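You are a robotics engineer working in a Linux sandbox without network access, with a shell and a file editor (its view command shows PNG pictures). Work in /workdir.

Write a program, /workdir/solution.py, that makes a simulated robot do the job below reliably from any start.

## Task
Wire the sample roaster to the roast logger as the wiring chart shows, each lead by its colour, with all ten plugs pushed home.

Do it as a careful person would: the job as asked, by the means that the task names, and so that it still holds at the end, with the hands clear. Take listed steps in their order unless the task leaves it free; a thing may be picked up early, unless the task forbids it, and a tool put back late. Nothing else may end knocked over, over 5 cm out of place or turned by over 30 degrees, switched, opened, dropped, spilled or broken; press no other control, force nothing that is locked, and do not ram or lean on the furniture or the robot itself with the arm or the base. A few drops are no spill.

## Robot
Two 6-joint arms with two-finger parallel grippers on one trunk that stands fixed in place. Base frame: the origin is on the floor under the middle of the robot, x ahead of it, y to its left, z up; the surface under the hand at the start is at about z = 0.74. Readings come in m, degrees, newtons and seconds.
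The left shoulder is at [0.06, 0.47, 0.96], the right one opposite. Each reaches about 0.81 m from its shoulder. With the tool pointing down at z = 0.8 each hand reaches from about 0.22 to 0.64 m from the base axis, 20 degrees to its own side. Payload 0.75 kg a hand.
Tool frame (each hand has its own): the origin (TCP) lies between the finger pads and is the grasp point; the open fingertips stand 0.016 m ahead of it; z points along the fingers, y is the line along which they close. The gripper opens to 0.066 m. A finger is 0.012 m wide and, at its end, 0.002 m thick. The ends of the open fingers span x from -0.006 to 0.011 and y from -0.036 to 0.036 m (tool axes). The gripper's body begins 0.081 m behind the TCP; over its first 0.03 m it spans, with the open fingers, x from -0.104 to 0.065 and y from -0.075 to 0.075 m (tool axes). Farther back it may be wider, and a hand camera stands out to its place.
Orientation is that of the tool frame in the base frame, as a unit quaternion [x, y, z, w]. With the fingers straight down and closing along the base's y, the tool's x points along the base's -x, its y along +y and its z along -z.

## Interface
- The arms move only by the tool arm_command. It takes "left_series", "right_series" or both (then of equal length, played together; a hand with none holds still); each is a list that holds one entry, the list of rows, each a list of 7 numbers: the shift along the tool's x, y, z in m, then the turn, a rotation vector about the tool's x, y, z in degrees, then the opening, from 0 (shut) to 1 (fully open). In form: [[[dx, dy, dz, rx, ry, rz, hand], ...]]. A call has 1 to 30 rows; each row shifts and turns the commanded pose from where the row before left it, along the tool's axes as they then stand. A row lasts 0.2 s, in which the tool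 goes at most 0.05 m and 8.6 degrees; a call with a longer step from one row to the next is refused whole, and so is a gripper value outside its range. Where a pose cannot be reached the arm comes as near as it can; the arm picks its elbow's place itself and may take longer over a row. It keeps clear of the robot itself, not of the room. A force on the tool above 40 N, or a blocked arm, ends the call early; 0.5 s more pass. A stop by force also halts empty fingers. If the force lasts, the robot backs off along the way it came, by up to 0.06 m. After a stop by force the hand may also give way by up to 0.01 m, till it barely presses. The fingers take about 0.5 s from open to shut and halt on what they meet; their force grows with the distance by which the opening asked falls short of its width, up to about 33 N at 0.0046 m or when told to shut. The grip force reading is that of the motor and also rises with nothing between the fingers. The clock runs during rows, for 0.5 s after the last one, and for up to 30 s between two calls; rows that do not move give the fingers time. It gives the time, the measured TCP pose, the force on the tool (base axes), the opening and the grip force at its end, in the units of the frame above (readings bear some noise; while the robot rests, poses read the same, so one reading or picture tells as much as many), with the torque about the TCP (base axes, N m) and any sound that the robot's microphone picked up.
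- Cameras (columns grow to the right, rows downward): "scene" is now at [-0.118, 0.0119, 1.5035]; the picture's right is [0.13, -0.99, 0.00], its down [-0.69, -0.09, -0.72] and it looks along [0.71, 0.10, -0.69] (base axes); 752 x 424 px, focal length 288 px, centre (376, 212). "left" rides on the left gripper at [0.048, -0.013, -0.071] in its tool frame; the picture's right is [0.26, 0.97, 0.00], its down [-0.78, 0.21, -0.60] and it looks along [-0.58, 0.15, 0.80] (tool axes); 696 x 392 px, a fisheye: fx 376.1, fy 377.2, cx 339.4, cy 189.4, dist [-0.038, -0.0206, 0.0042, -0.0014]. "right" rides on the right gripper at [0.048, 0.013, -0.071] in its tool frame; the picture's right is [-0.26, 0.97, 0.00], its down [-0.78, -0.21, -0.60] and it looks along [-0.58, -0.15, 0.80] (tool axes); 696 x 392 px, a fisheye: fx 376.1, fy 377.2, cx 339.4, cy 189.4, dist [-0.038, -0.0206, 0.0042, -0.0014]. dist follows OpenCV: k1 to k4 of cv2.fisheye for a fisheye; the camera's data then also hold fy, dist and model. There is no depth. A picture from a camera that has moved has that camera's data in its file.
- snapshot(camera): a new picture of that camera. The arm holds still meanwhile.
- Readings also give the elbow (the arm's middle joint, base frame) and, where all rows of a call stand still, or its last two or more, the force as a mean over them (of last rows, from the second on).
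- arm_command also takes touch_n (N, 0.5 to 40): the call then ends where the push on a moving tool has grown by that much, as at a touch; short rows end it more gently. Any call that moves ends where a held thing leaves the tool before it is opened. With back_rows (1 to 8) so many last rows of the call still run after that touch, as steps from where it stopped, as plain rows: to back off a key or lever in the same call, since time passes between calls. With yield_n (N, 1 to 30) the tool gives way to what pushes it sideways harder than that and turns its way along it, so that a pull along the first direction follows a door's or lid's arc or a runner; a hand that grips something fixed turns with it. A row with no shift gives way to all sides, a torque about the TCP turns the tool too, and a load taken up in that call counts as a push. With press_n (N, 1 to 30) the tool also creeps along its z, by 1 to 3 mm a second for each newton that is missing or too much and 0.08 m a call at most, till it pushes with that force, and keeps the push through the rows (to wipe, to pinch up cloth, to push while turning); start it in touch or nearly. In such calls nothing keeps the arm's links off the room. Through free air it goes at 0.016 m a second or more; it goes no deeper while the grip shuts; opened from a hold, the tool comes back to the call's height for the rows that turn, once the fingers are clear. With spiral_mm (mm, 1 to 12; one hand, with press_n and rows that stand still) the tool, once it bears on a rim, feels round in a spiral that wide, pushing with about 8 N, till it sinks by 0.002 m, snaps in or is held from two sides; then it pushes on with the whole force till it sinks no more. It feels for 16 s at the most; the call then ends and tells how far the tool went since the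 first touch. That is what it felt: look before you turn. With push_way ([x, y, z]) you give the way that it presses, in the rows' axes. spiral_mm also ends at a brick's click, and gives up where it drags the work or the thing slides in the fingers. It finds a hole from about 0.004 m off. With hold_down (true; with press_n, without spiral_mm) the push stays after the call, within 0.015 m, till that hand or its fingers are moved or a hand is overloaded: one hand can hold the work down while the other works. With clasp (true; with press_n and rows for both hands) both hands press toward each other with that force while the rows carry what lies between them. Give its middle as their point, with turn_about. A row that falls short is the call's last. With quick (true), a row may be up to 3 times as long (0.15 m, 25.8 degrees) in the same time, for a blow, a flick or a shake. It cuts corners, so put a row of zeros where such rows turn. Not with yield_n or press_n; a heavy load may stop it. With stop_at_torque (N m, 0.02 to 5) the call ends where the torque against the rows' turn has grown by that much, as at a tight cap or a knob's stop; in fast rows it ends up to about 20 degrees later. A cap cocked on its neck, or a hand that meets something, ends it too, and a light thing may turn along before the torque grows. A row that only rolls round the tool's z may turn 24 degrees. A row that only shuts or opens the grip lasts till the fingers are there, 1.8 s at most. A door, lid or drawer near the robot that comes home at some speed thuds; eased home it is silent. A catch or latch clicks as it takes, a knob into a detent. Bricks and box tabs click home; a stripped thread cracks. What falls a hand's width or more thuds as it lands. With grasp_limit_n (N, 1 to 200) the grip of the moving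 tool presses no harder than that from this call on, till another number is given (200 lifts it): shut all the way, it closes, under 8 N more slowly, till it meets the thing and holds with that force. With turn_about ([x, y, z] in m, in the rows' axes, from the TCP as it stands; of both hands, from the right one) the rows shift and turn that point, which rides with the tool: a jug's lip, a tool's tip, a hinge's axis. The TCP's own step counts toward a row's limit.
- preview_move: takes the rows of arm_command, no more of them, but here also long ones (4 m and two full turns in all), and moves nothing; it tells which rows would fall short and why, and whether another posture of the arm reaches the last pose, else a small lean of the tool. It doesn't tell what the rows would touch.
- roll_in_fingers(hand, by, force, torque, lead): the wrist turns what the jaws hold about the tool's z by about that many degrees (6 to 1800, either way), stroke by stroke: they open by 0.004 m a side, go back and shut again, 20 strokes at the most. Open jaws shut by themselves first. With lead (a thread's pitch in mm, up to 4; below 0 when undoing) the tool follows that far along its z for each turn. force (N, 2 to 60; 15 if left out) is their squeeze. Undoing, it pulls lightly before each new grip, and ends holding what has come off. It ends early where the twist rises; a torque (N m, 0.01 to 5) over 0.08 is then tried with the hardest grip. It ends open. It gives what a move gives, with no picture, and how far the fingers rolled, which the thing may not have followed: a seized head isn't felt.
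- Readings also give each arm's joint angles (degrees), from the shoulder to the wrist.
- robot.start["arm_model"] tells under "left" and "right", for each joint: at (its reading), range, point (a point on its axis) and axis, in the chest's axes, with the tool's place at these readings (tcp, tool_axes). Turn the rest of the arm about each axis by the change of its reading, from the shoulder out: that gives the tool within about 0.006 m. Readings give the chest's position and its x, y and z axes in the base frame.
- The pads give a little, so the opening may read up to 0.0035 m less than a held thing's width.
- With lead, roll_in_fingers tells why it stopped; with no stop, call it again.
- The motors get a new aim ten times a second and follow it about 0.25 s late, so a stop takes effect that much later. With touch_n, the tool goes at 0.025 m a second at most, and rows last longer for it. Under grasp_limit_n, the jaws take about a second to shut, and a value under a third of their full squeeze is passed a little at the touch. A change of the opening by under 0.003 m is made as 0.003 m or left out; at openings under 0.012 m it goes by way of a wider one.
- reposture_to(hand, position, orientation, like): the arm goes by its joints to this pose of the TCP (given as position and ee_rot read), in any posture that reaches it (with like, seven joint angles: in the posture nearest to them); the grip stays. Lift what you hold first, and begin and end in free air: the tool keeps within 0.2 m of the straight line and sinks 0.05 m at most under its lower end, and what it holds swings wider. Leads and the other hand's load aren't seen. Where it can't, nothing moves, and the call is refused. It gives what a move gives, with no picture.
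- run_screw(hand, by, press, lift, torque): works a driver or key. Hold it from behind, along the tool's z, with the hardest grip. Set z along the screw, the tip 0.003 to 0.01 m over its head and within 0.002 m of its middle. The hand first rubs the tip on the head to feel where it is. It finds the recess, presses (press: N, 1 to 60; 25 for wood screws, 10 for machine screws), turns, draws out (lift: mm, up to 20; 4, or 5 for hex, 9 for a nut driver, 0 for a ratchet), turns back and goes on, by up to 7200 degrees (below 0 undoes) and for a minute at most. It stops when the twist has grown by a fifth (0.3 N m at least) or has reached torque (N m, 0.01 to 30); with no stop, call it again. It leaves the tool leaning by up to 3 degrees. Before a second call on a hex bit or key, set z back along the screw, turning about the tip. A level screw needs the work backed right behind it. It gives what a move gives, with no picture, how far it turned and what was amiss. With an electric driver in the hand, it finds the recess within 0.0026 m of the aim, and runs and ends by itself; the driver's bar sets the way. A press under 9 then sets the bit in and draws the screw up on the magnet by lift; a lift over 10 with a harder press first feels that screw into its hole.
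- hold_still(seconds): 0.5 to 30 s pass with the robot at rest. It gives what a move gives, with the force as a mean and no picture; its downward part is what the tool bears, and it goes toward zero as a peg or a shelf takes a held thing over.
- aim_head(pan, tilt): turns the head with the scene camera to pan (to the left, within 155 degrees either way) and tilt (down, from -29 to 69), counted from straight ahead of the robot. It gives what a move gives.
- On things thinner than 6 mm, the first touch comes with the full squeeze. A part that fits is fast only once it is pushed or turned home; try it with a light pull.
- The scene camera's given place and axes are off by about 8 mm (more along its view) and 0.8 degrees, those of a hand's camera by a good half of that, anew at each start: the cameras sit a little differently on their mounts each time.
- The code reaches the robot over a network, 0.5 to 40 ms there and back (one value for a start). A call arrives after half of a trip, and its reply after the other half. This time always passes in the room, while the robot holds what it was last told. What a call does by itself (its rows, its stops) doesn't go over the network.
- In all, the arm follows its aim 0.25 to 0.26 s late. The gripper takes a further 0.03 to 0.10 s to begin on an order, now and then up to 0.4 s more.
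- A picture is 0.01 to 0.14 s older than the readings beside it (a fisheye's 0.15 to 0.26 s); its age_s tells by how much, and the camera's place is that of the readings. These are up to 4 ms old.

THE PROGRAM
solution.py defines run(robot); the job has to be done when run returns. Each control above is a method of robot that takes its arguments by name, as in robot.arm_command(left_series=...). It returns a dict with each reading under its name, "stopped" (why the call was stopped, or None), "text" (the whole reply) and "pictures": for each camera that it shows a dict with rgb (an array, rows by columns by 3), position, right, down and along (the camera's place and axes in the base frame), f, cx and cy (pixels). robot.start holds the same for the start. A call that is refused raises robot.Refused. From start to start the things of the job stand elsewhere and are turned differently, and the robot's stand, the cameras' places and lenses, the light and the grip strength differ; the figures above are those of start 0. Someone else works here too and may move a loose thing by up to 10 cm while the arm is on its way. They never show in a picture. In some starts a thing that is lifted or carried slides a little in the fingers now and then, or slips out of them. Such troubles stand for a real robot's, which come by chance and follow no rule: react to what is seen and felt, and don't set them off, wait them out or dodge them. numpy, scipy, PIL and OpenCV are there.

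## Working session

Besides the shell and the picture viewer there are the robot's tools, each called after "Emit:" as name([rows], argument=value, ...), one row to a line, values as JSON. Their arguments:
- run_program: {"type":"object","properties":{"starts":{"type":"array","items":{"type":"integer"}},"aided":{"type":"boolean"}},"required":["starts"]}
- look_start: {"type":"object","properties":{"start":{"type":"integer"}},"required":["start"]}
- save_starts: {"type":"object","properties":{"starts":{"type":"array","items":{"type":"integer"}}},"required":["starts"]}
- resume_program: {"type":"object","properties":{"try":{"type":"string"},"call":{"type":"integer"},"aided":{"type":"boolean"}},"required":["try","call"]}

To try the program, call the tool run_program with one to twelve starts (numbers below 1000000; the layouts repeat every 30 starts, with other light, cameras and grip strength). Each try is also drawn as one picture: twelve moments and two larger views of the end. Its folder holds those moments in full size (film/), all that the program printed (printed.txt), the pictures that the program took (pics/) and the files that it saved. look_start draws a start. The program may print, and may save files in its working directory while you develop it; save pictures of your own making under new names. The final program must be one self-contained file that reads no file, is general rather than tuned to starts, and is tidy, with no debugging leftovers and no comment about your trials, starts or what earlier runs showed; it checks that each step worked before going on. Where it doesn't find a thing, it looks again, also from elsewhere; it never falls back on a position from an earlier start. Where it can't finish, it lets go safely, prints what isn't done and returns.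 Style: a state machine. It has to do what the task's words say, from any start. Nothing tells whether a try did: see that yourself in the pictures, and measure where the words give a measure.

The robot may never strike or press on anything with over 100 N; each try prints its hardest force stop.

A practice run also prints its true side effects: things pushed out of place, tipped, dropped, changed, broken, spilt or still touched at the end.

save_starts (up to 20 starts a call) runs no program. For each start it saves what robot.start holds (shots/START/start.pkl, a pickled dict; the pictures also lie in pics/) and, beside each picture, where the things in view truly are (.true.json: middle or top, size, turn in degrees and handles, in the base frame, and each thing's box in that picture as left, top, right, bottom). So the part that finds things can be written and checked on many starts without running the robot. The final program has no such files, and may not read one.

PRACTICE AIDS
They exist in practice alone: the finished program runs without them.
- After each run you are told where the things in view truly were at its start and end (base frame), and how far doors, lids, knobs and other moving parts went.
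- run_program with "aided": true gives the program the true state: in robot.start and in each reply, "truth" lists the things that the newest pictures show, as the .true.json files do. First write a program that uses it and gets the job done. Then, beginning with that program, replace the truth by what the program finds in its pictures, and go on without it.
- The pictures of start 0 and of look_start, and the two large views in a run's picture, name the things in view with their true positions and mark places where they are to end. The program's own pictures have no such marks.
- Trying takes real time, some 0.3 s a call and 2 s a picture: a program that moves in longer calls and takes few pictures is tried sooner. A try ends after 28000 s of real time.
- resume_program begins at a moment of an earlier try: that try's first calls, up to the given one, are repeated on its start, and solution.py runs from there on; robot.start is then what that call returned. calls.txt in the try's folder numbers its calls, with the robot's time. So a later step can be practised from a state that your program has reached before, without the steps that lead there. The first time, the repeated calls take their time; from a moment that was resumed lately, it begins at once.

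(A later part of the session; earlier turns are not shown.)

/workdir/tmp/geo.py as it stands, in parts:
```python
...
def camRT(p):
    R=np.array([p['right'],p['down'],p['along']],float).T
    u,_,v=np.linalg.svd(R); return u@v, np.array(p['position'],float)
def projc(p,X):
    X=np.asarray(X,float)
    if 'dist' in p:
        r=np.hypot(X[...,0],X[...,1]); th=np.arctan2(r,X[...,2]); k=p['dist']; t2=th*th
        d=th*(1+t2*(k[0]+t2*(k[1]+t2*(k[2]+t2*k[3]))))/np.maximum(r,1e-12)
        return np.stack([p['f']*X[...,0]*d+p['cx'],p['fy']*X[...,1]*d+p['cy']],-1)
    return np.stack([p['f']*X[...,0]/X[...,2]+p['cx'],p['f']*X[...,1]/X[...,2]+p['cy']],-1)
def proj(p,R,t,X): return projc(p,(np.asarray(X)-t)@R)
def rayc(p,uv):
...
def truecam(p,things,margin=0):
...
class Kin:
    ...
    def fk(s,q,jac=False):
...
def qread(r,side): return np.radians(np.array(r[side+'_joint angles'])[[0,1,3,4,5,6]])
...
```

```bash
cd /workdir && python3 - <<'E'
import sys,re; sys.path.insert(0,'/workdir/tmp')
from geo import *
import matplotlib
E
python3 - <<'E'
import sys,re; sys.path.insert(0,'/workdir/tmp')
from geo import *
D=pickle.load(open('/workdir/runs/006_start0/log.pkl','rb')); d=D['start']
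fr=pickle.load(open('/workdir/runs/006_start0/fr.pkl','rb'))
K={s:Kin(d['arm_model'][s],np.array(d['chest position'])) for s in ('left','right')}
for b in range(6):
    E=[];T=[]
    for s,qc,r in fr[b*21:b*21+21]:
        q=qread(r,s); J=K[s].fk(q,True)[2]
        tau=J.T@np.r_[r[s+'_wrist_force'],r[s+'_wrist_torque']]
        E.append(np.degrees(q-qc)); T.append(tau)
        if b in(0,3): print(np.round(np.degrees(qc-fr[b*21+20][1]),1),np.round(E[-1],2),np.round(tau,2))
    E=np.array(E);T=np.array(T)
    print(s,np.round(np.degrees(qc)),'\n min',E.min(0),'max',E.max(0),'\n Nm/deg',np.array([np.polyfit(E[:,j],T[:,j],1)[0] for j in range(6)]))
E
```

```text
[ 0.2  0.8 -0.4  0.4  0.4  0.4] [-0.39 -2.95  4.48  0.   -1.49  0.44] [-0.99  1.01  3.64  0.29  2.7  -0.02]
[ 0.4  1.6 -0.8  0.8  0.8  0.8] [-0.59 -3.15  4.78  0.3  -1.79  0.24] [-1.62  1.16  3.72  0.08  2.75 -0.06]
[ 0.6  2.4 -1.2  1.2  1.2  1.2] [-0.29 -3.25  4.78  0.3  -1.69  0.44] [-0.95  0.52  3.18  0.16  2.52 -0.05]
[ 0.8  3.2 -1.6  1.6  1.6  1.6] [-0.29 -3.25  4.88  0.1  -1.79  0.64] [-0.76  0.29  2.36  0.19  1.98  0.01]
[ 0.6  2.4 -1.2  1.2  1.2  1.2] [-0.09 -2.45  4.48  0.4  -1.69  0.64] [ 1.08 -1.15 -2.54 -0.01 -1.69  0.07]
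[ 0.4  1.6 -0.8  0.8  0.8  0.8] [-0.19 -1.65  4.38  0.5  -1.39  0.44] [ 1.47  0.29 -3.53  0.05 -3.23  0.1 ]
[ 0.2  0.8 -0.4  0.4  0.4  0.4] [-0.19 -1.15  4.18  0.5  -1.19  0.24] [ 1.1   1.06 -2.45  0.05 -2.56  0.05]
[0. 0. 0. 0. 0. 0.] [-0.29 -1.45  4.28  0.8  -1.39  0.34] [ 1.84  0.39 -3.57  0.06 -3.29  0.08]
[-0.2 -0.8  0.4 -0.4 -0.4 -0.4] [-0.09 -1.15  3.98  0.4  -1.19  0.74] [ 1.1   0.78 -3.03 -0.02 -2.94  0.09]
[-0.4 -1.6  0.8 -0.8 -0.8 -0.8] [-0.09 -1.35  4.18  0.3  -1.39  0.84] [ 1.12 -0.18 -3.99 -0.25 -3.32  0.05]
[-0.6 -2.4  1.2 -1.2 -1.2 -1.2] [ 0.01 -0.95  3.88  0.5  -0.99  0.44] [ 1.33  2.24 -1.04  0.34 -1.94  0.06]
[-0.8 -3.2  1.6 -1.6 -1.6 -1.6] [-0.09 -1.15  3.78  0.6  -1.19  0.34] [ 1.08  0.73 -3.23 -0.1  -3.09  0.06]
[-0.6 -2.4  1.2 -1.2 -1.2 -1.2] [-0.29 -1.95  4.28  0.   -1.49  0.24] [ 0.47  0.79 -1.1  -0.09 -1.3  -0.05]
[-0.4 -1.6  0.8 -0.8 -0.8 -0.8] [-0.39 -2.85  4.48  0.5  -1.29  0.14] [-1.71  1.13  2.97 -0.01  2.08 -0.05]
[-0.2 -0.8  0.4 -0.4 -0.4 -0.4] [-0.49 -3.45  4.88  0.2  -1.69  0.44] [-1.02 -0.09  1.7  -0.08  1.47 -0.05]
[0. 0. 0. 0. 0. 0.] [-0.39 -3.35  4.98  0.1  -1.59  0.44] [-1.47  0.92  3.53  0.12  2.63 -0.06]
[ 0.2  0.8 -0.4  0.4  0.4  0.4] [-0.39 -3.25  4.68  0.4  -1.59  0.44] [-1.18  1.09  3.35  0.35  2.4   0.06]
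[ 0.4  1.6 -0.8  0.8  0.8  0.8] [-0.39 -3.25  4.88  0.3  -1.69  0.24] [-0.93  0.38  3.03  0.11  2.41 -0.03]
[ 0.6  2.4 -1.2  1.2  1.2  1.2] [-0.29 -3.25  4.98  0.   -1.79  0.64] [-0.41  1.05  3.11  0.44  2.24  0.01]
[ 0.8  3.2 -1.6  1.6  1.6  1.6] [-0.39 -3.15  4.78  0.1  -1.49  0.34] [-1.75  1.18  3.61  0.    2.7  -0.06]
[0. 0. 0. 0. 0. 0.] [-0.29 -0.75  3.68  0.3  -1.29  0.64] [ 1.21  0.6  -2.92  0.04 -2.8   0.07]
right [ 53.  54.  54. -29.  56.  66.] 
 min [-0.586 -3.446  3.685  0.    -1.787  0.135] max [ 0.014 -0.746  4.985  0.8   -0.987  0.835] 
 Nm/deg [ 6.625  0.051  6.094 -0.168 -7.61   0.154]
right [ 56.  29. 102. -17.  75. 154.] 
 min [-0.513 -2.972  1.835  0.053 -1.244 -0.77 ] max [-0.013 -1.072  3.035  0.753 -0.244  0.03 ] 
 Nm/deg [ 2.591  0.097  6.146 -0.041 -3.677  0.108]
right [ 46.  53.  56. -20.  93. 139.] 
 min [-0.681 -3.217  3.161  0.338 -2.065 -0.394] max [-0.181 -0.717  4.661  1.038 -1.065  0.206] 
 Nm/deg [ 2.554 -0.247  5.673  0.234 -4.145 -0.001]
[ 0.2  0.8 -0.4  0.4  0.4  0.4] [-0.15 -0.54  0.4   0.4   0.07 -0.48] [-0.66 -0.48  1.77  0.01  0.97 -0.08]
[ 0.4  1.6 -0.8  0.8  0.8  0.8] [-0.15 -0.54  0.5   0.2   0.07 -0.08] [-0.56  0.18  2.71  0.18  1.3  -0.06]
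[ 0.6  2.4 -1.2  1.2  1.2  1.2] [-0.25 -0.34  0.3   0.4  -0.03 -0.48] [-0.75 -0.07  2.39  0.15  1.24 -0.03]
[ 0.8  3.2 -1.6  1.6  1.6  1.6] [-0.35 -0.24  0.1   0.6  -0.03 -0.68] [-0.51  0.24  2.62  0.17  1.23 -0.07]
[ 0.6  2.4 -1.2  1.2  1.2  1.2] [-0.15  0.56 -0.3   0.4   0.47 -0.48] [-0.01  0.31  0.2   0.17  0.07  0.11]
[ 0.4  1.6 -0.8  0.8  0.8  0.8] [ 0.05  0.96 -0.    0.   -0.03  0.02] [ 0.32  1.47 -2.02 -0.08 -1.25  0.08]
[ 0.2  0.8 -0.4  0.4  0.4  0.4] [ 0.25  1.26 -0.4   0.2   0.27  0.02] [ 0.86  1.63 -1.8   0.01 -1.26  0.08]
[0. 0. 0. 0. 0. 0.] [ 0.25  1.36 -0.7   0.7   0.67 -0.18] [ 0.6   1.28 -2.26 -0.08 -1.38  0.09]
[-0.2 -0.8  0.4 -0.4 -0.4 -0.4] [ 0.05  1.26 -0.6   0.8   0.57 -0.78] [ 0.68  0.99 -2.61 -0.16 -1.46  0.05]
[-0.4 -1.6  0.8 -0.8 -0.8 -0.8] [ 0.05  1.26 -0.7   1.    0.77 -1.08] [ 0.9   1.62 -1.66 -0.04 -1.23  0.01]
[-0.6 -2.4  1.2 -1.2 -1.2 -1.2] [ 0.25  1.26 -0.5   0.2   0.17  0.12] [ 0.89  1.04 -2.53 -0.09 -1.5   0.06]
[-0.8 -3.2  1.6 -1.6 -1.6 -1.6] [ 0.25  1.26 -0.6   0.5   0.37 -0.18] [ 0.51  1.89 -1.41 -0.13 -1.12 -0.04]
[-0.6 -2.4  1.2 -1.2 -1.2 -1.2] [ 0.05  0.46 -0.2   0.2   0.27 -0.18] [-0.34  1.    0.36  0.08 -0.07  0.06]
[-0.4 -1.6  0.8 -0.8 -0.8 -0.8] [-0.15 -0.34  0.2   0.1  -0.13 -0.28] [-0.41  0.04  1.26 -0.02  0.53 -0.1 ]
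[-0.2 -0.8  0.4 -0.4 -0.4 -0.4] [-0.25 -0.34  0.4   0.2  -0.33 -0.18] [-0.54  0.06  2.04  0.09  0.97 -0.07]
[0. 0. 0. 0. 0. 0.] [-0.15 -0.44  0.2   0.5   0.37 -0.68] [-0.64  0.05  2.45  0.17  1.18 -0.03]
[ 0.2  0.8 -0.4  0.4  0.4  0.4] [ 0.05 -0.44  0.4  -0.5   0.17  0.52] [-0.83 -0.79  1.63  0.19  1.02  0.07]
[ 0.4  1.6 -0.8  0.8  0.8  0.8] [-0.05 -0.34  0.3  -0.3   0.07  0.22] [-0.71 -0.07  2.44  0.05  1.28 -0.12]
[ 0.6  2.4 -1.2  1.2  1.2  1.2] [-0.05 -0.34  0.1   0.1   0.17 -0.18] [-0.62 -0.07  2.48  0.21  1.22 -0.  ]
[ 0.8  3.2 -1.6  1.6  1.6  1.6] [-0.05 -0.44  0.1   0.4   0.27 -0.38] [-0.58 -0.47  2.22  0.07  1.21 -0.09]
[0. 0. 0. 0. 0. 0.] [-0.05  1.06 -0.6   1.2   0.57 -0.88] [ 0.58  1.19 -2.33 -0.12 -1.4   0.05]
left [ 36.  29. 103. -38.  29.  67.] 
 min [-0.347 -0.535 -0.701 -0.497 -0.328 -1.08 ] max [0.253 1.365 0.499 1.203 0.772 0.52 ] 
 Nm/deg [ 2.608  0.933  4.422 -0.132 -2.505  0.015]
left [ 32.  11. 135. -31.  55. 145.] 
 min [-0.24  -0.818 -0.612 -0.063 -0.252 -0.617] max [0.56  0.682 0.388 0.637 0.648 0.183] 
 Nm/deg [ 1.929  0.027  5.396 -0.285 -3.102  0.104]
left [ 27.  32.  98. -29.  68. 132.] 
 min [-0.273 -0.709 -1.099 -0.119 -0.179 -0.677] max [0.327 1.391 0.501 0.781 0.721 0.023] 
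 Nm/deg [ 3.804  0.117  4.39  -0.563 -4.312  0.109]Traceback (most recent call last):
  File "<stdin>", line 3, in <module>
ModuleNotFoundError: No module named 'matplotlib'
```

```bash
cd /workdir && python3 - <<'E'
import sys,re; sys.path.insert(0,'/workdir/tmp')
from geo import *
D=pickle.load(open('/workdir/runs/006_start0/log.pkl','rb')); d=D['start']
l=D['log'][0]; p=l['pic']
th=l['truth'] if isinstance(l['truth'],list) else l['truth']['things']
print(type(l['truth']), len(th))
R,t,x,_,_=truecam(p,th)
def px(u,v): return np.array([(u+.5)/3-.5+190,(v+.5)/3-.5+100])
def onz(uv,z): r=R@rayc(p,uv); return t+r*(z-t[2])/r[2]
for name,bot,pts in (('logger',[(540,398),(775,420)],[(540,347),(790,368),(569,376),(613,381),(658,385),(703,390),(749,395)]),('roaster',[(281,369),(502,390)],[(270,317),(506,339),(304,347),(346,351),(388,356),(430,360),(473,365)])):
    a,b=[onz(px(*q),0.74) for q in bot]; print(name,a,b,np.linalg.norm(a-b))
    n=np.cross(b-a,[0,0,1])
    for q in pts:
        r=R@rayc(p,px(*q)); print(t+r*((a-t)@n)/(r@n))
print(onz(px(553,287),0.815),onz(px(785,309),0.815))
for q in [(235,207),(910,268),(1015,730),(0,530),(0,597),(640,690)]: print(onz(px(*q),0.74))
E
```

```text
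<class 'list'> 16Traceback (most recent call last):
  File "<stdin>", line 7, in <module>
TypeError: cannot unpack non-iterable NoneType object
```

```bash
cd /workdir && python3 - <<'E'
import sys,re; sys.path.insert(0,'/workdir/tmp')
from geo import *
D=pickle.load(open('/workdir/runs/006_start0/log.pkl','rb')); d=D['start']
l=D['log'][0]; p=l['pic']
print(l['truth'][:3])
th=json.load(open('/workdir/shots/0/pics/000_scene.true.json'))['things']
R,t,x,_,_=truecam(p,th)
def px(u,v): return np.array([(u+.5)/3-.5+190,(v+.5)/3-.5+100])
def onz(uv,z): r=R@rayc(p,uv); return t+r*(z-t[2])/r[2]
for name,bot,pts in (('logger',[(540,398),(775,420)],[(540,347),(790,368),(569,376),(613,381),(658,385),(703,390),(749,395)]),('roaster',[(281,369),(502,390)],[(270,317),(506,339),(304,347),(346,351),(388,356),(430,360),(473,365)])):
    a,b=[onz(px(*q),0.74) for q in bot]; print(name,a,b,np.linalg.norm(a-b))
    n=np.cross(b-a,[0,0,1])
    for q in pts:
        r=R@rayc(p,px(*q)); print(t+r*((a-t)@n)/(r@n))
print(onz(px(553,287),0.815),onz(px(785,309),0.815))
for q in [(235,207),(910,268),(1015,730),(0,530),(0,597),(640,690)]: print(onz(px(*q),0.74))
E
```

```text
[{'name': 'yellow lead', 'centre': [0.346, 0.24, 0.743], 'corners': [[0.327, -0.039, 0.747], [0.327, -0.039, 0.747], [0.365, 0.518, 0.747], [0.365, 0.518, 0.747]], 'top_z': 0.747}, {'name': 'yellow plug', 'centre': [0.366, 0.542, 0.747], 'size': [0.014, 0.014, 0.052], 'yaw': -4.0, 'tilt': 90, 'foot_top_z': [0.74, 0.754]}, {'name': 'yellow plug', 'centre': [0.326, -0.063, 0.747], 'size': [0.014, 0.014, 0.052], 'yaw': -4.0, 'tilt': 90, 'foot_top_z': [0.74, 0.754]}]
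logger [0.539 0.12  0.74 ] [ 0.545 -0.152  0.74 ] 0.27219107838295825
[0.539 0.119 0.825]
[ 0.545 -0.152  0.827]
[0.54  0.087 0.783]
[0.541 0.036 0.781]
[ 0.542 -0.014  0.781]
[ 0.543 -0.065  0.78 ]
[ 0.544 -0.116  0.778]
roaster [0.541 0.436 0.74 ] [0.545 0.166 0.74 ] 0.26972848868194216
[0.541 0.429 0.827]
[0.546 0.159 0.826]
[0.541 0.399 0.783]
[0.542 0.348 0.782]
[0.543 0.299 0.781]
[0.544 0.249 0.78 ]
[0.545 0.199 0.779]
[0.652 0.121 0.815] [ 0.653 -0.154  0.815]
[0.844 0.62  0.74 ]
[ 0.846 -0.348  0.74 ]
[ 0.222 -0.344  0.74 ]
[0.285 0.637 0.74 ]
[0.216 0.594 0.74 ]
[ 0.212 -0.02   0.74 ]
```

```bash
cd /workdir && cat >> tmp/geo.py <<'E'
def sample(img,uv,border=0):
    uv=uv.astype(np.float32)
    return cv2.remap(img,uv[...,0],uv[...,1],cv2.INTER_LINEAR,borderMode=cv2.BORDER_CONSTANT,borderValue=border)
def mont(ims, cols):
    h=max(i.shape[0] for i in ims); w=max(i.shape[1] for i in ims)
    rows=(len(ims)+cols-1)//cols
    M=np.zeros((rows*h,cols*w,3),np.uint8)
    for k,i in enumerate(ims):
        M[(k//cols)*h:(k//cols)*h+i.shape[0],(k%cols)*w:(k%cols)*w+i.shape[1]]=i
    return M
E
python3 - <<'E'
import sys,re; sys.path.insert(0,'/workdir/tmp')
from geo import *
D=pickle.load(open('/workdir/runs/006_start0/log.pkl','rb')); d=D['start']
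ims=[]
for l in D['log'][1::3]:
    p=l['pic']; R,t=camRT(p); yc=-0.015 if l['cam']=='right' else 0.299
    a,b=np.meshgrid(np.arange(-0.17,0.17,0.00075),np.arange(0.11,-0.03,-0.00075))
    X=np.stack([a*0+0.543,yc-a,0.74+b],-1)
    im=sample(p['rgb'][...,::-1].copy(),proj(p,R,t,X))
    for k in range(-2,3): cv2.circle(im,(int((0.17+k*0.05)/0.00075),int(0.07/0.00075)),2,(0,0,255),-1)
    ims.append(im)
cv2.imwrite('/workdir/tmp/a.png',mont(ims,3))
E
```

```text
(no output)
```

View /workdir/tmp/a.png

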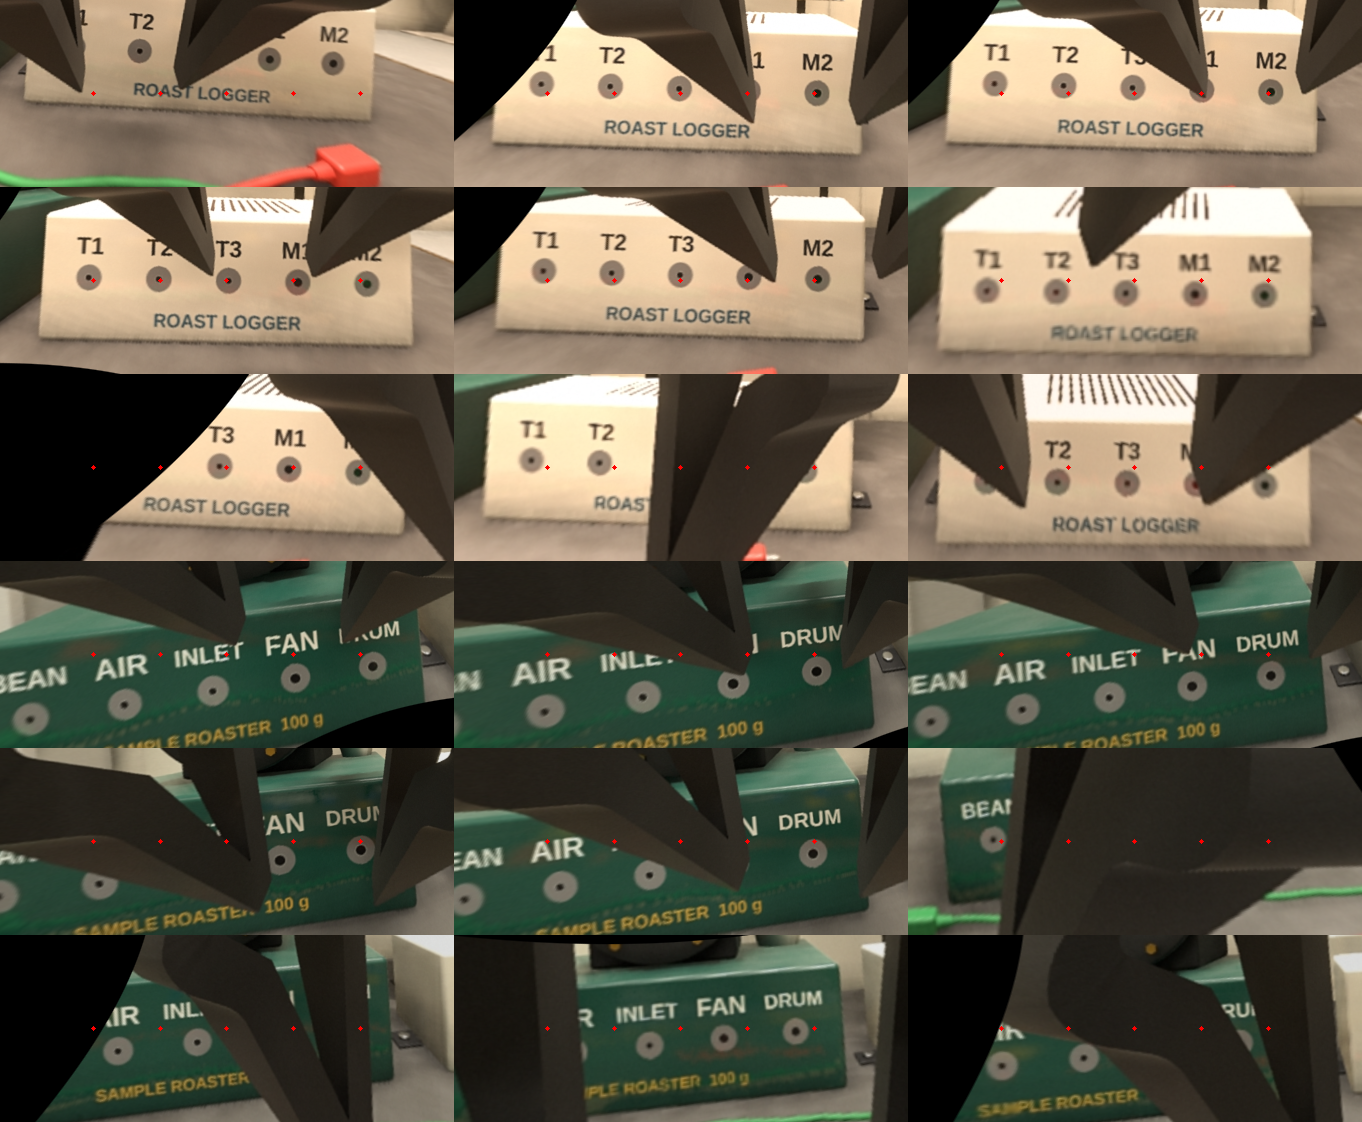

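```bash
cd /workdir && cat > tmp/pan.py <<'E'
import sys; sys.path.insert(0,'/workdir/tmp')
from geo import *
import itertools
# panel frame: x into the device, y left, z up; origin middle socket
RD=0.0095
def rectify(p,R,t,img,y0,y1,z0,z1,res):
    a,b=np.meshgrid(np.arange(y0,y1,-res),np.arange(z0,z1,-res))
    X=np.stack([a*0,a,b],-1)
    return sample(img,proj(p,R,t,X)),X
def discs(p,R,t,light):
    g=p['rgb'].astype(np.float32)@np.array([.5,.2,.3] if light else [.33,.34,.33],np.float32)
    im,X=rectify(p,R,t,g,0.22,-0.22,0.08,-0.08,0.001)
    best=np.full(im.shape,-1,np.float32)
    for s in (0.78,0.88,1,1.13,1.28):
        r=RD*1000*s; n=int(r*1.45); yy,xx=np.mgrid[-n:n+1,-n:n+1]; d=np.hypot(xx,yy)
        T=np.clip(r-d+.5,0,1)
        if not light: T=-T
        M=((d<=n+.3)&(d>0.4*r)).astype(np.float32)
        k=(T-(T*M).sum()/M.sum())*M; k/=np.linalg.norm(k)
        f=lambda a,k: cv2.filter2D(a,-1,k.astype(np.float32))
        var=f(im*im,M)-f(im,M)**2/M.sum()
        best=np.maximum(best,f(im,k)/np.sqrt(np.maximum(var,0)+M.sum()*9))
    pk=(best==cv2.dilate(best,np.ones((21,21))))&(best>0.72)
    return X[pk],best[pk],g
def edge_search(p,R,t,g,X,N,rng,pol,n=41):
    s=np.linspace(-rng,rng,n)
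    uv=proj(p,R,t,X[:,None]+s[None,:,None]*N[:,None])
    v=sample(g,uv,np.nan)
    d=(v[:,2:]-v[:,:-2])*pol
    d=cv2.GaussianBlur(d,(0,1),1.2,sigmaY=0.01) if True else d
    d=np.nan_to_num(d,nan=-1)
    i=np.clip(d.argmax(1),1,d.shape[1]-2); k=np.arange(len(X))
    a,b,c=d[k,i-1],d[k,i],d[k,i+1]
    off=np.clip(0.5*(a-c)/np.minimum(a-2*b+c,-1e-6),-1,1)
    pos=s[i+1]+off*(s[1]-s[0])
    return pos,b,v
def refine_disc(p,R,t,g,c,light):
    a=np.linspace(0,2*np.pi,48,endpoint=False); N=np.stack([a*0,np.cos(a),np.sin(a)],1)
    pos,st,v=edge_search(p,R,t,g,c+RD*N,N,0.004,-1 if light else 1)
    P=c+(RD+pos)[:,None]*N
    A=np.stack([a*0+1,np.cos(a),np.sin(a),np.cos(2*a),np.sin(2*a)],1)
    w=(st>0.4*np.median(st))*1.0
    for _ in range(6):
        x=np.linalg.lstsq(A*w[:,None],pos*w,rcond=None)[0]; e=pos-A@x
        w=(st>0.4*np.median(st))/np.sqrt(1+(e/0.0003)**4)
    ok=w>0.5
    return rayc(p,proj(p,R,t,P[ok])),ok.mean()
def onface(R,t,rays):
    r=rays@R.T; return t+r*(-t[0]/r[:,:1])
E
cat > tmp/an1.py <<'E'
from pan import *
D=pickle.load(open(sys.argv[1]+'/log.pkl','rb')); d=D['start']
out=[];ims=[]
for n,l in enumerate(D['log']):
    if l['tag']!='panel': continue
    p=l['pic']; R,t=camRT(p); light=l['cam']=='left'
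    O=np.array([0.543,0.299 if light else -0.015,0.78]); t=t-O
    C,sc,g=discs(p,R,t,light)
    rs=[refine_disc(p,R,t,g,c,light) for c in C]
    keep=[i for i in range(len(C)) if rs[i][1]>0.7]
    C=C[keep]; rs=[rs[i] for i in keep]
    if len(C)<2: print(n,'few'); continue
    o=np.argsort(-C[:,1]); C=C[o]; rs=[rs[i] for i in o]
    best=[]
    for idx in itertools.combinations(range(5),len(C)):
        def res(x):
            R1=Rot.from_rotvec(x[:3]).as_matrix()@R; t1=t+x[3:]
            e=[(np.linalg.norm(onface(R1,t1,r[0])-[0,0.1-0.05*k,0],axis=1)-RD)/0.0005 for r,k in zip(rs,idx)]
            return np.r_[np.concatenate(e),x[:3]/0.07,x[3:]/0.015]
        x0=np.zeros(6); x0[3:]=np.mean([[0,0.1-0.05*k,0] for k in idx],0)-C.mean(0)
        s=least_squares(res,x0,max_nfev=30); best.append((s.cost,idx,s.x))
    best.sort(key=lambda b:b[0]); c,idx,x=best[0]
    R1=Rot.from_rotvec(x[:3]).as_matrix()@R; t1=t+x[3:]
    rad=np.mean([np.linalg.norm(onface(R1,t1,r[0])-[0,0.1-0.05*k,0],axis=1).mean() for r,k in zip(rs,idx)])
    print(n,l['cam'],idx,round(c,1),round(best[1][0],1) if len(best)>1 else '',np.round(np.degrees(x[:3]),1),np.round(x[3:]*1000,1),round(rad*1000,2))
    out.append((n,idx,rs,R1,t1))
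    ims.append(rectify(p,R1,t1,p['rgb'][...,::-1].copy(),0.16,-0.16,0.06,-0.055,0.001)[0])
cv2.imwrite('/workdir/tmp/a.png',mont(ims,4))
pickle.dump(out,open('/workdir/tmp/an1.pkl','wb'))
E
cd tmp && time python3 an1.py ../runs/006_start0
```

```text
1 right (1, 3, 4) 47.9 52.0 [-4.3  3.4 -1.1] [  3.   -6.8 -23.2] 9.21
2 right (1, 4) 32.0 38.1 [-1.4  1.5 -0.9] [7.5 2.5 2.8] 9.22
3 right (0, 2, 4) 42.0 1530.5 [-1.9  2.8 -0.5] [8.5 2.8 0.9] 9.24
4 right (0, 1, 2, 4) 63.1 3245.3 [-1.9  2.7  0.1] [8.9 3.4 2.6] 9.22
5 right (0, 1, 2, 3, 4) 65.1  [-1.5  2.7  0. ] [9.6 3.5 0.3] 9.26
6 right (0, 1, 2, 3, 4) 65.9  [-1.3  2.4 -0. ] [8.7 3.6 0.4] 9.26
7 right (0, 1, 2, 4) 61.2 3341.2 [-1.7  2.6  0.1] [9.2 3.3 1.4] 9.22
8 right (1, 2, 3, 4) 44.2 50.7 [-2.3  1.8 -0.3] [ 7.9  4.1 -2.2] 9.29
9 right (0, 1, 2, 3, 4) 66.9  [-1.4  1.8 -1.2] [ 9.   3.2 -0.1] 9.25
10 right (0, 1, 2, 3, 4) 57.0  [-1.6  2.7 -0.3] [10.8  4.1  3.1] 9.29
11 right (1, 3, 4) 38.7 45.0 [-1.9  1.7 -1.1] [ 7.6  3.  -1.1] 9.24
12 right (1, 3, 4) 40.3 46.5 [-1.5  2.6 -0.9] [10.7  3.1  4.7] 9.25
13 right (0, 1, 2, 4) 69.2 3507.3 [-1.5  2.5  0.3] [9.3 3.6 2.7] 9.2
14 right (0, 1, 2, 3, 4) 66.8  [-1.4  3.1  0.2] [11.3  3.7  4.1] 9.26
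15 right (0, 3, 4) 47.6 1328.0 [-1.7  4.4 -0.6] [30.4  5.4 28.6] 9.25
16 right (0, 1, 2, 3, 4) 96.4  [-1.3  5.4 -0.4] [32.3  2.3 32.3] 9.26
17 right (0, 1, 2, 3, 4) 78.3  [-1.7  2.  -0.1] [18.4  5.9 10.7] 9.26
18 right (1, 2, 3) 56.5 61.4 [-1.4  5.9  0.1] [22.6 -1.  40.5] 9.22
19 right (2, 3) 23.1 25.3 [-3.7  2.3 -1.6] [ 7.9 12.9 11.8] 9.31
20 right (0, 1, 2, 3) 85.3 89.4 [-2.1  1.9 -0.6] [ 9.5  6.2 13.9] 9.18
21 right (0, 1, 2, 3, 4) 74.6  [-1.8  4.1 -0.4] [24.   2.9 16.4] 9.27
22 right (0, 1) 34.3 37.1 [-3.9  1.6 -3.4] [-12.1  10.6  17. ] 9.25
23 right (3, 4) 33.2 41.1 [-2.6  4.3 -2.2] [-1.6 13.2 25.2] 9.25
24 right (2, 3, 4) 51.1 57.4 [-2.   5.7 -0.6] [22.1  5.1 33.2] 9.25
25 right (1, 2) 19.6 22.6 [-0.7  2.1  0.4] [17.2 -7.3 11.9] 9.33
26 few
27 left (0, 1, 2, 3, 4) 47.7  [ 4.6  2.6 -4.3] [26.1  5.3  3.4] 9.31
28 left (0, 1, 2, 3, 4) 45.6  [ 4.8  2.3 -4.3] [24.   4.6 -0.7] 9.31
29 left (0, 3, 4) 29.5 1011.1 [ 4.4  3.2 -4.7] [25.2  4.4  5.5] 9.29
30 left (1, 2, 3, 4) 45.0 51.6 [ 4.4  2.1 -4.6] [22.   4.9 -1. ] 9.28
31 left (0, 1, 2, 4) 94.3 2745.3 [ 4.5  2.6 -4.4] [22.4  4.5 -1.6] 9.18
32 left (0, 1, 2, 3, 4) 92.6  [ 4.6  2.  -4.2] [23.3  3.1  1.7] 9.2
33 few
34 left (0, 1, 2, 3, 4) 47.2  [ 4.6  2.  -4.2] [25.5  4.3  3.9] 9.3
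35 left (0, 1, 2, 3, 4) 67.7  [ 4.6  2.1 -4.4] [23.1  4.2 -0.3] 9.24
36 left (1, 2, 3) 38.4 43.1 [ 3.8  1.1 -5. ] [15.5  4.   3.2] 9.28
37 left (0, 4) 38.4 156.1 [ 4.2  3.1 -4.9] [21.6  5.5  0.2] 9.18
38 left (1, 2) 15.2 18.8 [ 4.1  4.4 -5.7] [25.5  8.   6.1] 9.36
39 left (0, 1, 3) 39.7 44.2 [ 4.4  2.8 -4.8] [22.1  4.7 -1.7] 9.26
40 left (0, 1, 2, 4) 47.4 2846.1 [ 4.5  2.5 -4.6] [23.4  3.8  0.3] 9.24
41 left (0, 1, 2, 3) 48.0 51.9 [ 4.4  2.5 -4.3] [32.   7.1  9.5] 9.28
42 left (0, 1, 2) 32.4 35.8 [ 3.5  5.3 -5.7] [27.3  9.2  9.9] 9.31
43 few
44 few
45 left (0, 1, 2) 34.2 40.3 [ 3.5  6.3 -4.5] [24.  -3.9 17.1] 9.31
46 left (1, 2) 14.3 17.7 [ 2.2  3.2 -7.8] [16.8  8.3  8. ] 9.37
47 left (1, 2) 24.1 24.7 [ 1.9  0.2 -8.8] [  4.3 -18.3  12.1] 9.37
48 left (0, 1, 4) 34.2 1332.1 [ 4.   3.3 -4.6] [24.7  7.5 -1.2] 9.31
49 left (2, 3, 4) 31.7 39.0 [ 3.3  6.4 -6. ] [33.   9.3 28.9] 9.31
50 left (2, 3, 4) 36.9 44.7 [ 3.4  4.9 -5.9] [29.1 11.  24.9] 9.28
51 few
52 left (1, 2) 19.2 22.4 [ 2.8  0.6 -7.9] [4.3 9.7 7.4] 9.33
real	0m9.601s
user	0m9.468s
sys	0m0.216s
```

View /workdir/tmp/a.png

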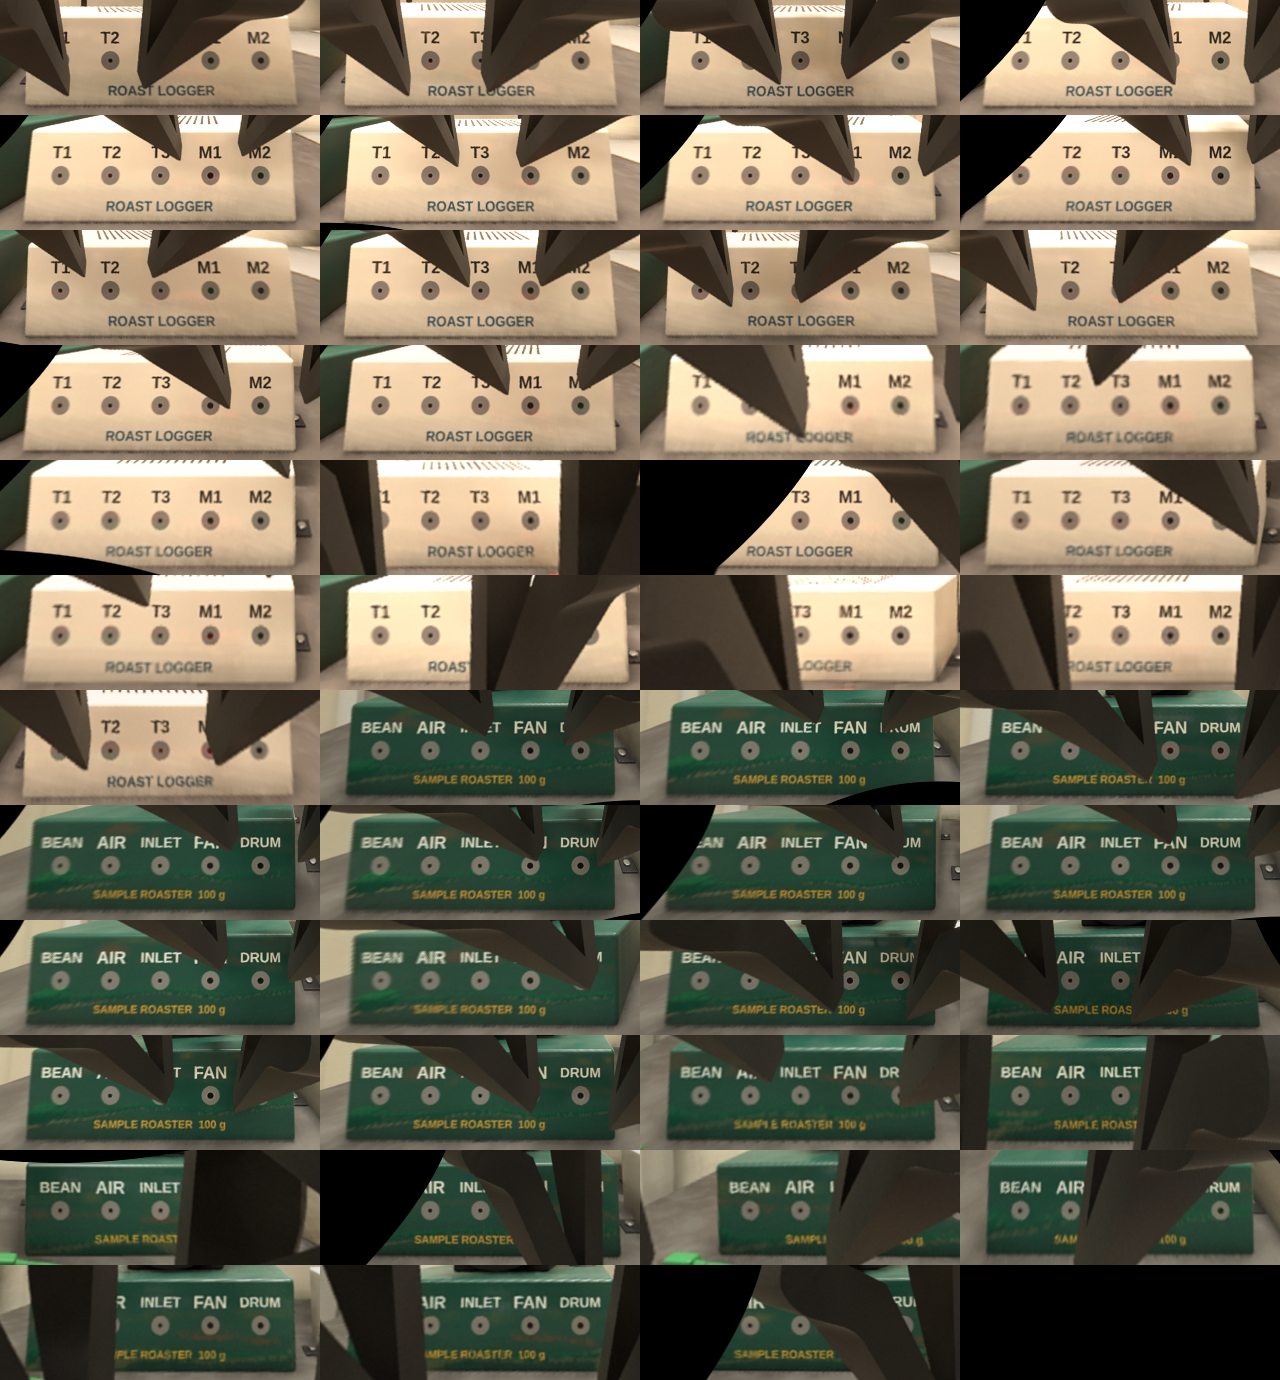

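```bash
cd /workdir && cat > tmp/an2.py <<'E'
from pan import *
from scipy.sparse import lil_matrix
D=pickle.load(open(sys.argv[1]+'/log.pkl','rb')); d=D['start']
out=pickle.load(open('an1.pkl','rb'))
RES=0.0005
def rect(p,R,t):
    g=p['rgb'].astype(np.float32).mean(2); return rectify(p,R,t,g,0.16,-0.16,0.06,-0.055,RES)[0]
final={}
for cam,refn in (('right',9),('left',28)):
    V=[list(o) for o in out if D['log'][o[0]]['cam']==cam and len(o[1])>=3 and o[0] not in(1,49,50)]
    ri=[i for i,v in enumerate(V) if v[0]==refn][0]
    for it in range(3):
        ref=rect(D['log'][refn]['pic'],V[ri][3],V[ri][4])
        pts=[(y,0.023) for y in (0.1,0.05,0,-0.05,-0.1)]+[(y,-0.03) for y in (0.04,0.013,-0.013,-0.04)]
        obs=[]
        for vi,v in enumerate(V):
            p=D['log'][v[0]]['pic']; im=rect(p,v[3],v[4])
            for k,(y,z) in enumerate(pts):
                c=int(round((0.16-y)/RES)); r=int(round((0.06-z)/RES))
                T=ref[r-14:r+15,c-22:c+23]; S=im[r-26:r+27,c-34:c+35]
                m=cv2.matchTemplate(S,T,cv2.TM_CCOEFF_NORMED); i,j=np.unravel_index(m.argmax(),m.shape)
                if m[i,j]<0.85 or not(0<i<m.shape[0]-1 and 0<j<m.shape[1]-1): continue
                di=.5*(m[i-1,j]-m[i+1,j])/(m[i-1,j]-2*m[i,j]+m[i+1,j]); dj=.5*(m[i,j-1]-m[i,j+1])/(m[i,j-1]-2*m[i,j]+m[i,j+1])
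                obs.append((vi,k,proj(p,v[3],v[4],np.array([0,y-(j+dj-12)*RES,z-(i+di-12)*RES]))))
        def res(x):
            E=[]
            P=np.array(pts)+x[2:20].reshape(-1,2)*1e-3
            for vi,v in enumerate(V):
                p=D['log'][v[0]]['pic']; xx=x[20+vi*6:26+vi*6]
                R1=Rot.from_rotvec(xx[:3]*.01).as_matrix()@v[3]; t1=v[4]+xx[3:]*1e-3
                for r,k in zip(v[2],v[1]):
                    c=np.array([0,0.1-0.05*k,0]); tt=t1+[x[1]*1e-3,0,0]; Q=onface(R1,tt,r[0]); Q=c+(Q-c)/np.linalg.norm(Q-c,axis=1,keepdims=True)*(RD+x[0]*1e-3)
                    e=proj(p,R1,tt,Q)-projc(p,r[0]); E.append(e.ravel()*0.35)
                for o in obs:
                    if o[0]==vi: E.append(proj(p,R1,t1,np.r_[0,P[o[1]]])-o[2])
            return np.concatenate(E+[x*0.001])
        n=20+6*len(V); x0=np.zeros(n)
        r0=res(x0); S=lil_matrix((len(r0),n),dtype=int); S[:,:20]=1
        for vi in range(len(V)):
            x1=x0.copy(); x1[20+vi*6:26+vi*6]=0.1; S[np.nonzero(res(x1)!=r0)[0],20+vi*6:26+vi*6]=1
        from scipy.optimize._numdiff import approx_derivative
        x=x0
        for _ in range(5):
            J=approx_derivative(res,x,method='2-point',abs_step=1e-4,sparsity=S).toarray(); r=res(x); w=1/np.sqrt(1+(r/0.5)**2)
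            x=x-np.linalg.lstsq(J*w[:,None],r*w,rcond=None)[0]
        for vi,v in enumerate(V):
            xx=x[20+vi*6:26+vi*6]; v[3]=Rot.from_rotvec(xx[:3]*.01).as_matrix()@v[3]; v[4]=v[4]+xx[3:]*1e-3
        print(cam,len(obs),'rms',np.sqrt(np.mean(res(x)**2)),'rad',RD*1000+x[0],'collar',x[1])
    ims=[]
    for v in V:
        p=D['log'][v[0]]['pic']; R,t=camRT(p); O=np.array([0.543,0.299 if cam=='left' else -0.015,0.78])
        print(v[0],np.round(Rot.from_matrix(v[3]@R.T).as_rotvec(degrees=True),1),np.round((v[4]+O-t)*1000,1),np.round(np.degrees(qread(D['log'][v[0]]['read'],cam))))
        ims.append(rectify(p,v[3],v[4],p['rgb'][...,::-1].copy(),0.16,-0.16,0.06,-0.055,RES)[0])
    final[cam]=(V,np.median(ims,0).astype(np.uint8))
cv2.imwrite('a.png',cv2.resize(np.vstack([final[c][1] for c in final]),None,fx=2,fy=2,interpolation=cv2.INTER_CUBIC))
pickle.dump(final,open('an2.pkl','wb'))
E
cd tmp && time python3 an2.py ../runs/006_start0
```

```text
right 101 rms 0.341327097499987 rad 8.989613720395141 collar -0.02730339042534001
right 101 rms 0.049652848333970635 rad 8.99038849142992 collar -0.0038988420832400685
right 101 rms 0.04911513189984698 rad 8.990426175479351 collar -0.0036078178235829164
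3 [-1.9 -2.6 -0.6] [  1.8   2.8 -11.6] [ 53.  52.  59. -25.  55.  62.]
4 [-1.9 -2.4 -0.1] [  1.6   3.5 -10.8] [ 50.  39.  81. -29.  47.  71.]
5 [-1.5 -2.3 -0. ] [  2.2   3.6 -11.7] [ 52.  40.  79. -37.  42.  71.]
6 [-1.3 -3.  -0.1] [  1.5   3.6 -12.7] [ 56.  51.  59. -35.  56.  76.]
7 [-1.7 -2.3  0. ] [  2.    3.2 -11.4] [ 50.  36.  86. -34.  42.  70.]
8 [-2.1 -2.2 -0.2] [  1.5   3.6 -11.2] [ 46.  38.  80. -24.  47.  61.]
9 [-1.4 -2.9 -1.4] [  1.9   3.4 -12.3] [ 59.  64.  32. -30.  70.  68.]
10 [-1.6 -2.9 -0.4] [  2.1   4.1 -11.9] [ 56.  48.  63. -33.  57.  75.]
11 [-2.  -2.7 -1.3] [  1.9   3.2 -12. ] [ 56.  61.  38. -23.  66.  60.]
12 [-1.6 -2.8 -1.1] [  2.    3.5 -12.2] [ 60.  56.  45. -26.  65.  65.]
13 [-1.5 -2.3  0.3] [  1.9   3.6 -11.3] [ 50.  32.  94. -40.  39.  77.]
14 [-1.4 -2.5  0.1] [  2.1   3.6 -11.8] [ 54.  35.  87. -40.  42.  77.]
15 [-1.4 -2.  -0.3] [ 7.7  2.6 -5.7] [ 68.  15.  98. -26.  58.  76.]
16 [-1.2 -1.6 -0.3] [ 7.1  0.9 -7. ] [ 71.  15. 100. -28.  44.  56.]
17 [-1.5 -3.   0. ] [  3.6   4.7 -11. ] [ 58.  14. 105. -35.  54.  87.]
18 [-1.6 -3.6 -0.7] [  2.9   3.  -12.5] [ 72.  40.  74. -19.  61.  79.]
20 [-1.6 -2.7  0.2] [  3.    2.7 -11.9] [ 56.   5. 121. -33.  42.  77.]
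21 [-1.7 -1.9 -0.4] [ 3.6  2.3 -9.5] [ 58.  13. 103. -26.  43.  55.]
24 [-1.6 -2.2  0.1] [  2.8  -0.1 -10.4] [ 63.  12. 114. -22.  39.  56.]
left 94 rms 0.2459029189774033 rad 9.083751236605105 collar 0.039683241890401844
left 94 rms 0.05516548090138723 rad 9.082838953111716 collar 0.014437586792592308
left 94 rms 0.0545663456137066 rad 9.082794390647466 collar 0.013918021947867664
27 [ 4.8 -0.6 -4.1] [20.1  5.  -4.8] [ 40.  19. 113. -44.  32.  78.]
28 [ 4.9 -0.2 -4.2] [19.2  4.6 -5.9] [ 36.  22. 107. -35.  32.  65.]
29 [ 4.7 -0.9 -4.3] [20.2  3.6 -6. ] [ 41.  22. 114. -46.  25.  76.]
30 [ 4.6 -0.3 -4.3] [18.3  4.5 -6.4] [ 40.  28.  96. -27.  39.  59.]
31 [ 4.6 -0.1 -4.3] [18.3  4.5 -6.4] [ 38.  30.  96. -30.  36.  63.]
32 [ 4.8 -0.8 -4. ] [19.7  3.3 -4.5] [ 44.  30.  98. -43.  32.  75.]
34 [ 4.8 -1.  -3.9] [20.3  3.9 -4.3] [ 43.  20. 111. -48.  30.  79.]
35 [ 4.8 -0.4 -4.2] [19.1  4.  -6. ] [ 40.  26. 101. -32.  34.  63.]
36 [ 4.6 -0.6 -4.1] [18.4  4.9 -5.2] [ 47.  34.  89. -32.  44.  73.]
39 [ 4.6  0.1 -4.6] [18.3  4.7 -6.8] [ 34.  26. 104. -28.  32.  58.]
40 [ 4.6 -0.4 -4.4] [19.1  3.7 -6.6] [ 40.  26. 104. -31.  32.  61.]
41 [ 4.6 -1.  -4. ] [21.6  6.4 -5.5] [ 49.  -1. 125. -37.  39.  72.]
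42 [ 4.   0.7 -5.2] [18.2  7.7 -7.3] [ 34.   8. 125. -19.  36.  58.]
45 [ 3.2  1.4 -5.8] [17.8  4.4 -8. ] [ 16.  -6. 149.  -4.  23.  11.]
48 [ 3.9  0.7 -4.7] [15.6  8.6 -9.7] [ 29.   2. 115.  -9.  57.  54.]
real	0m9.642s
user	0m13.040s
sys	0m0.343s
```

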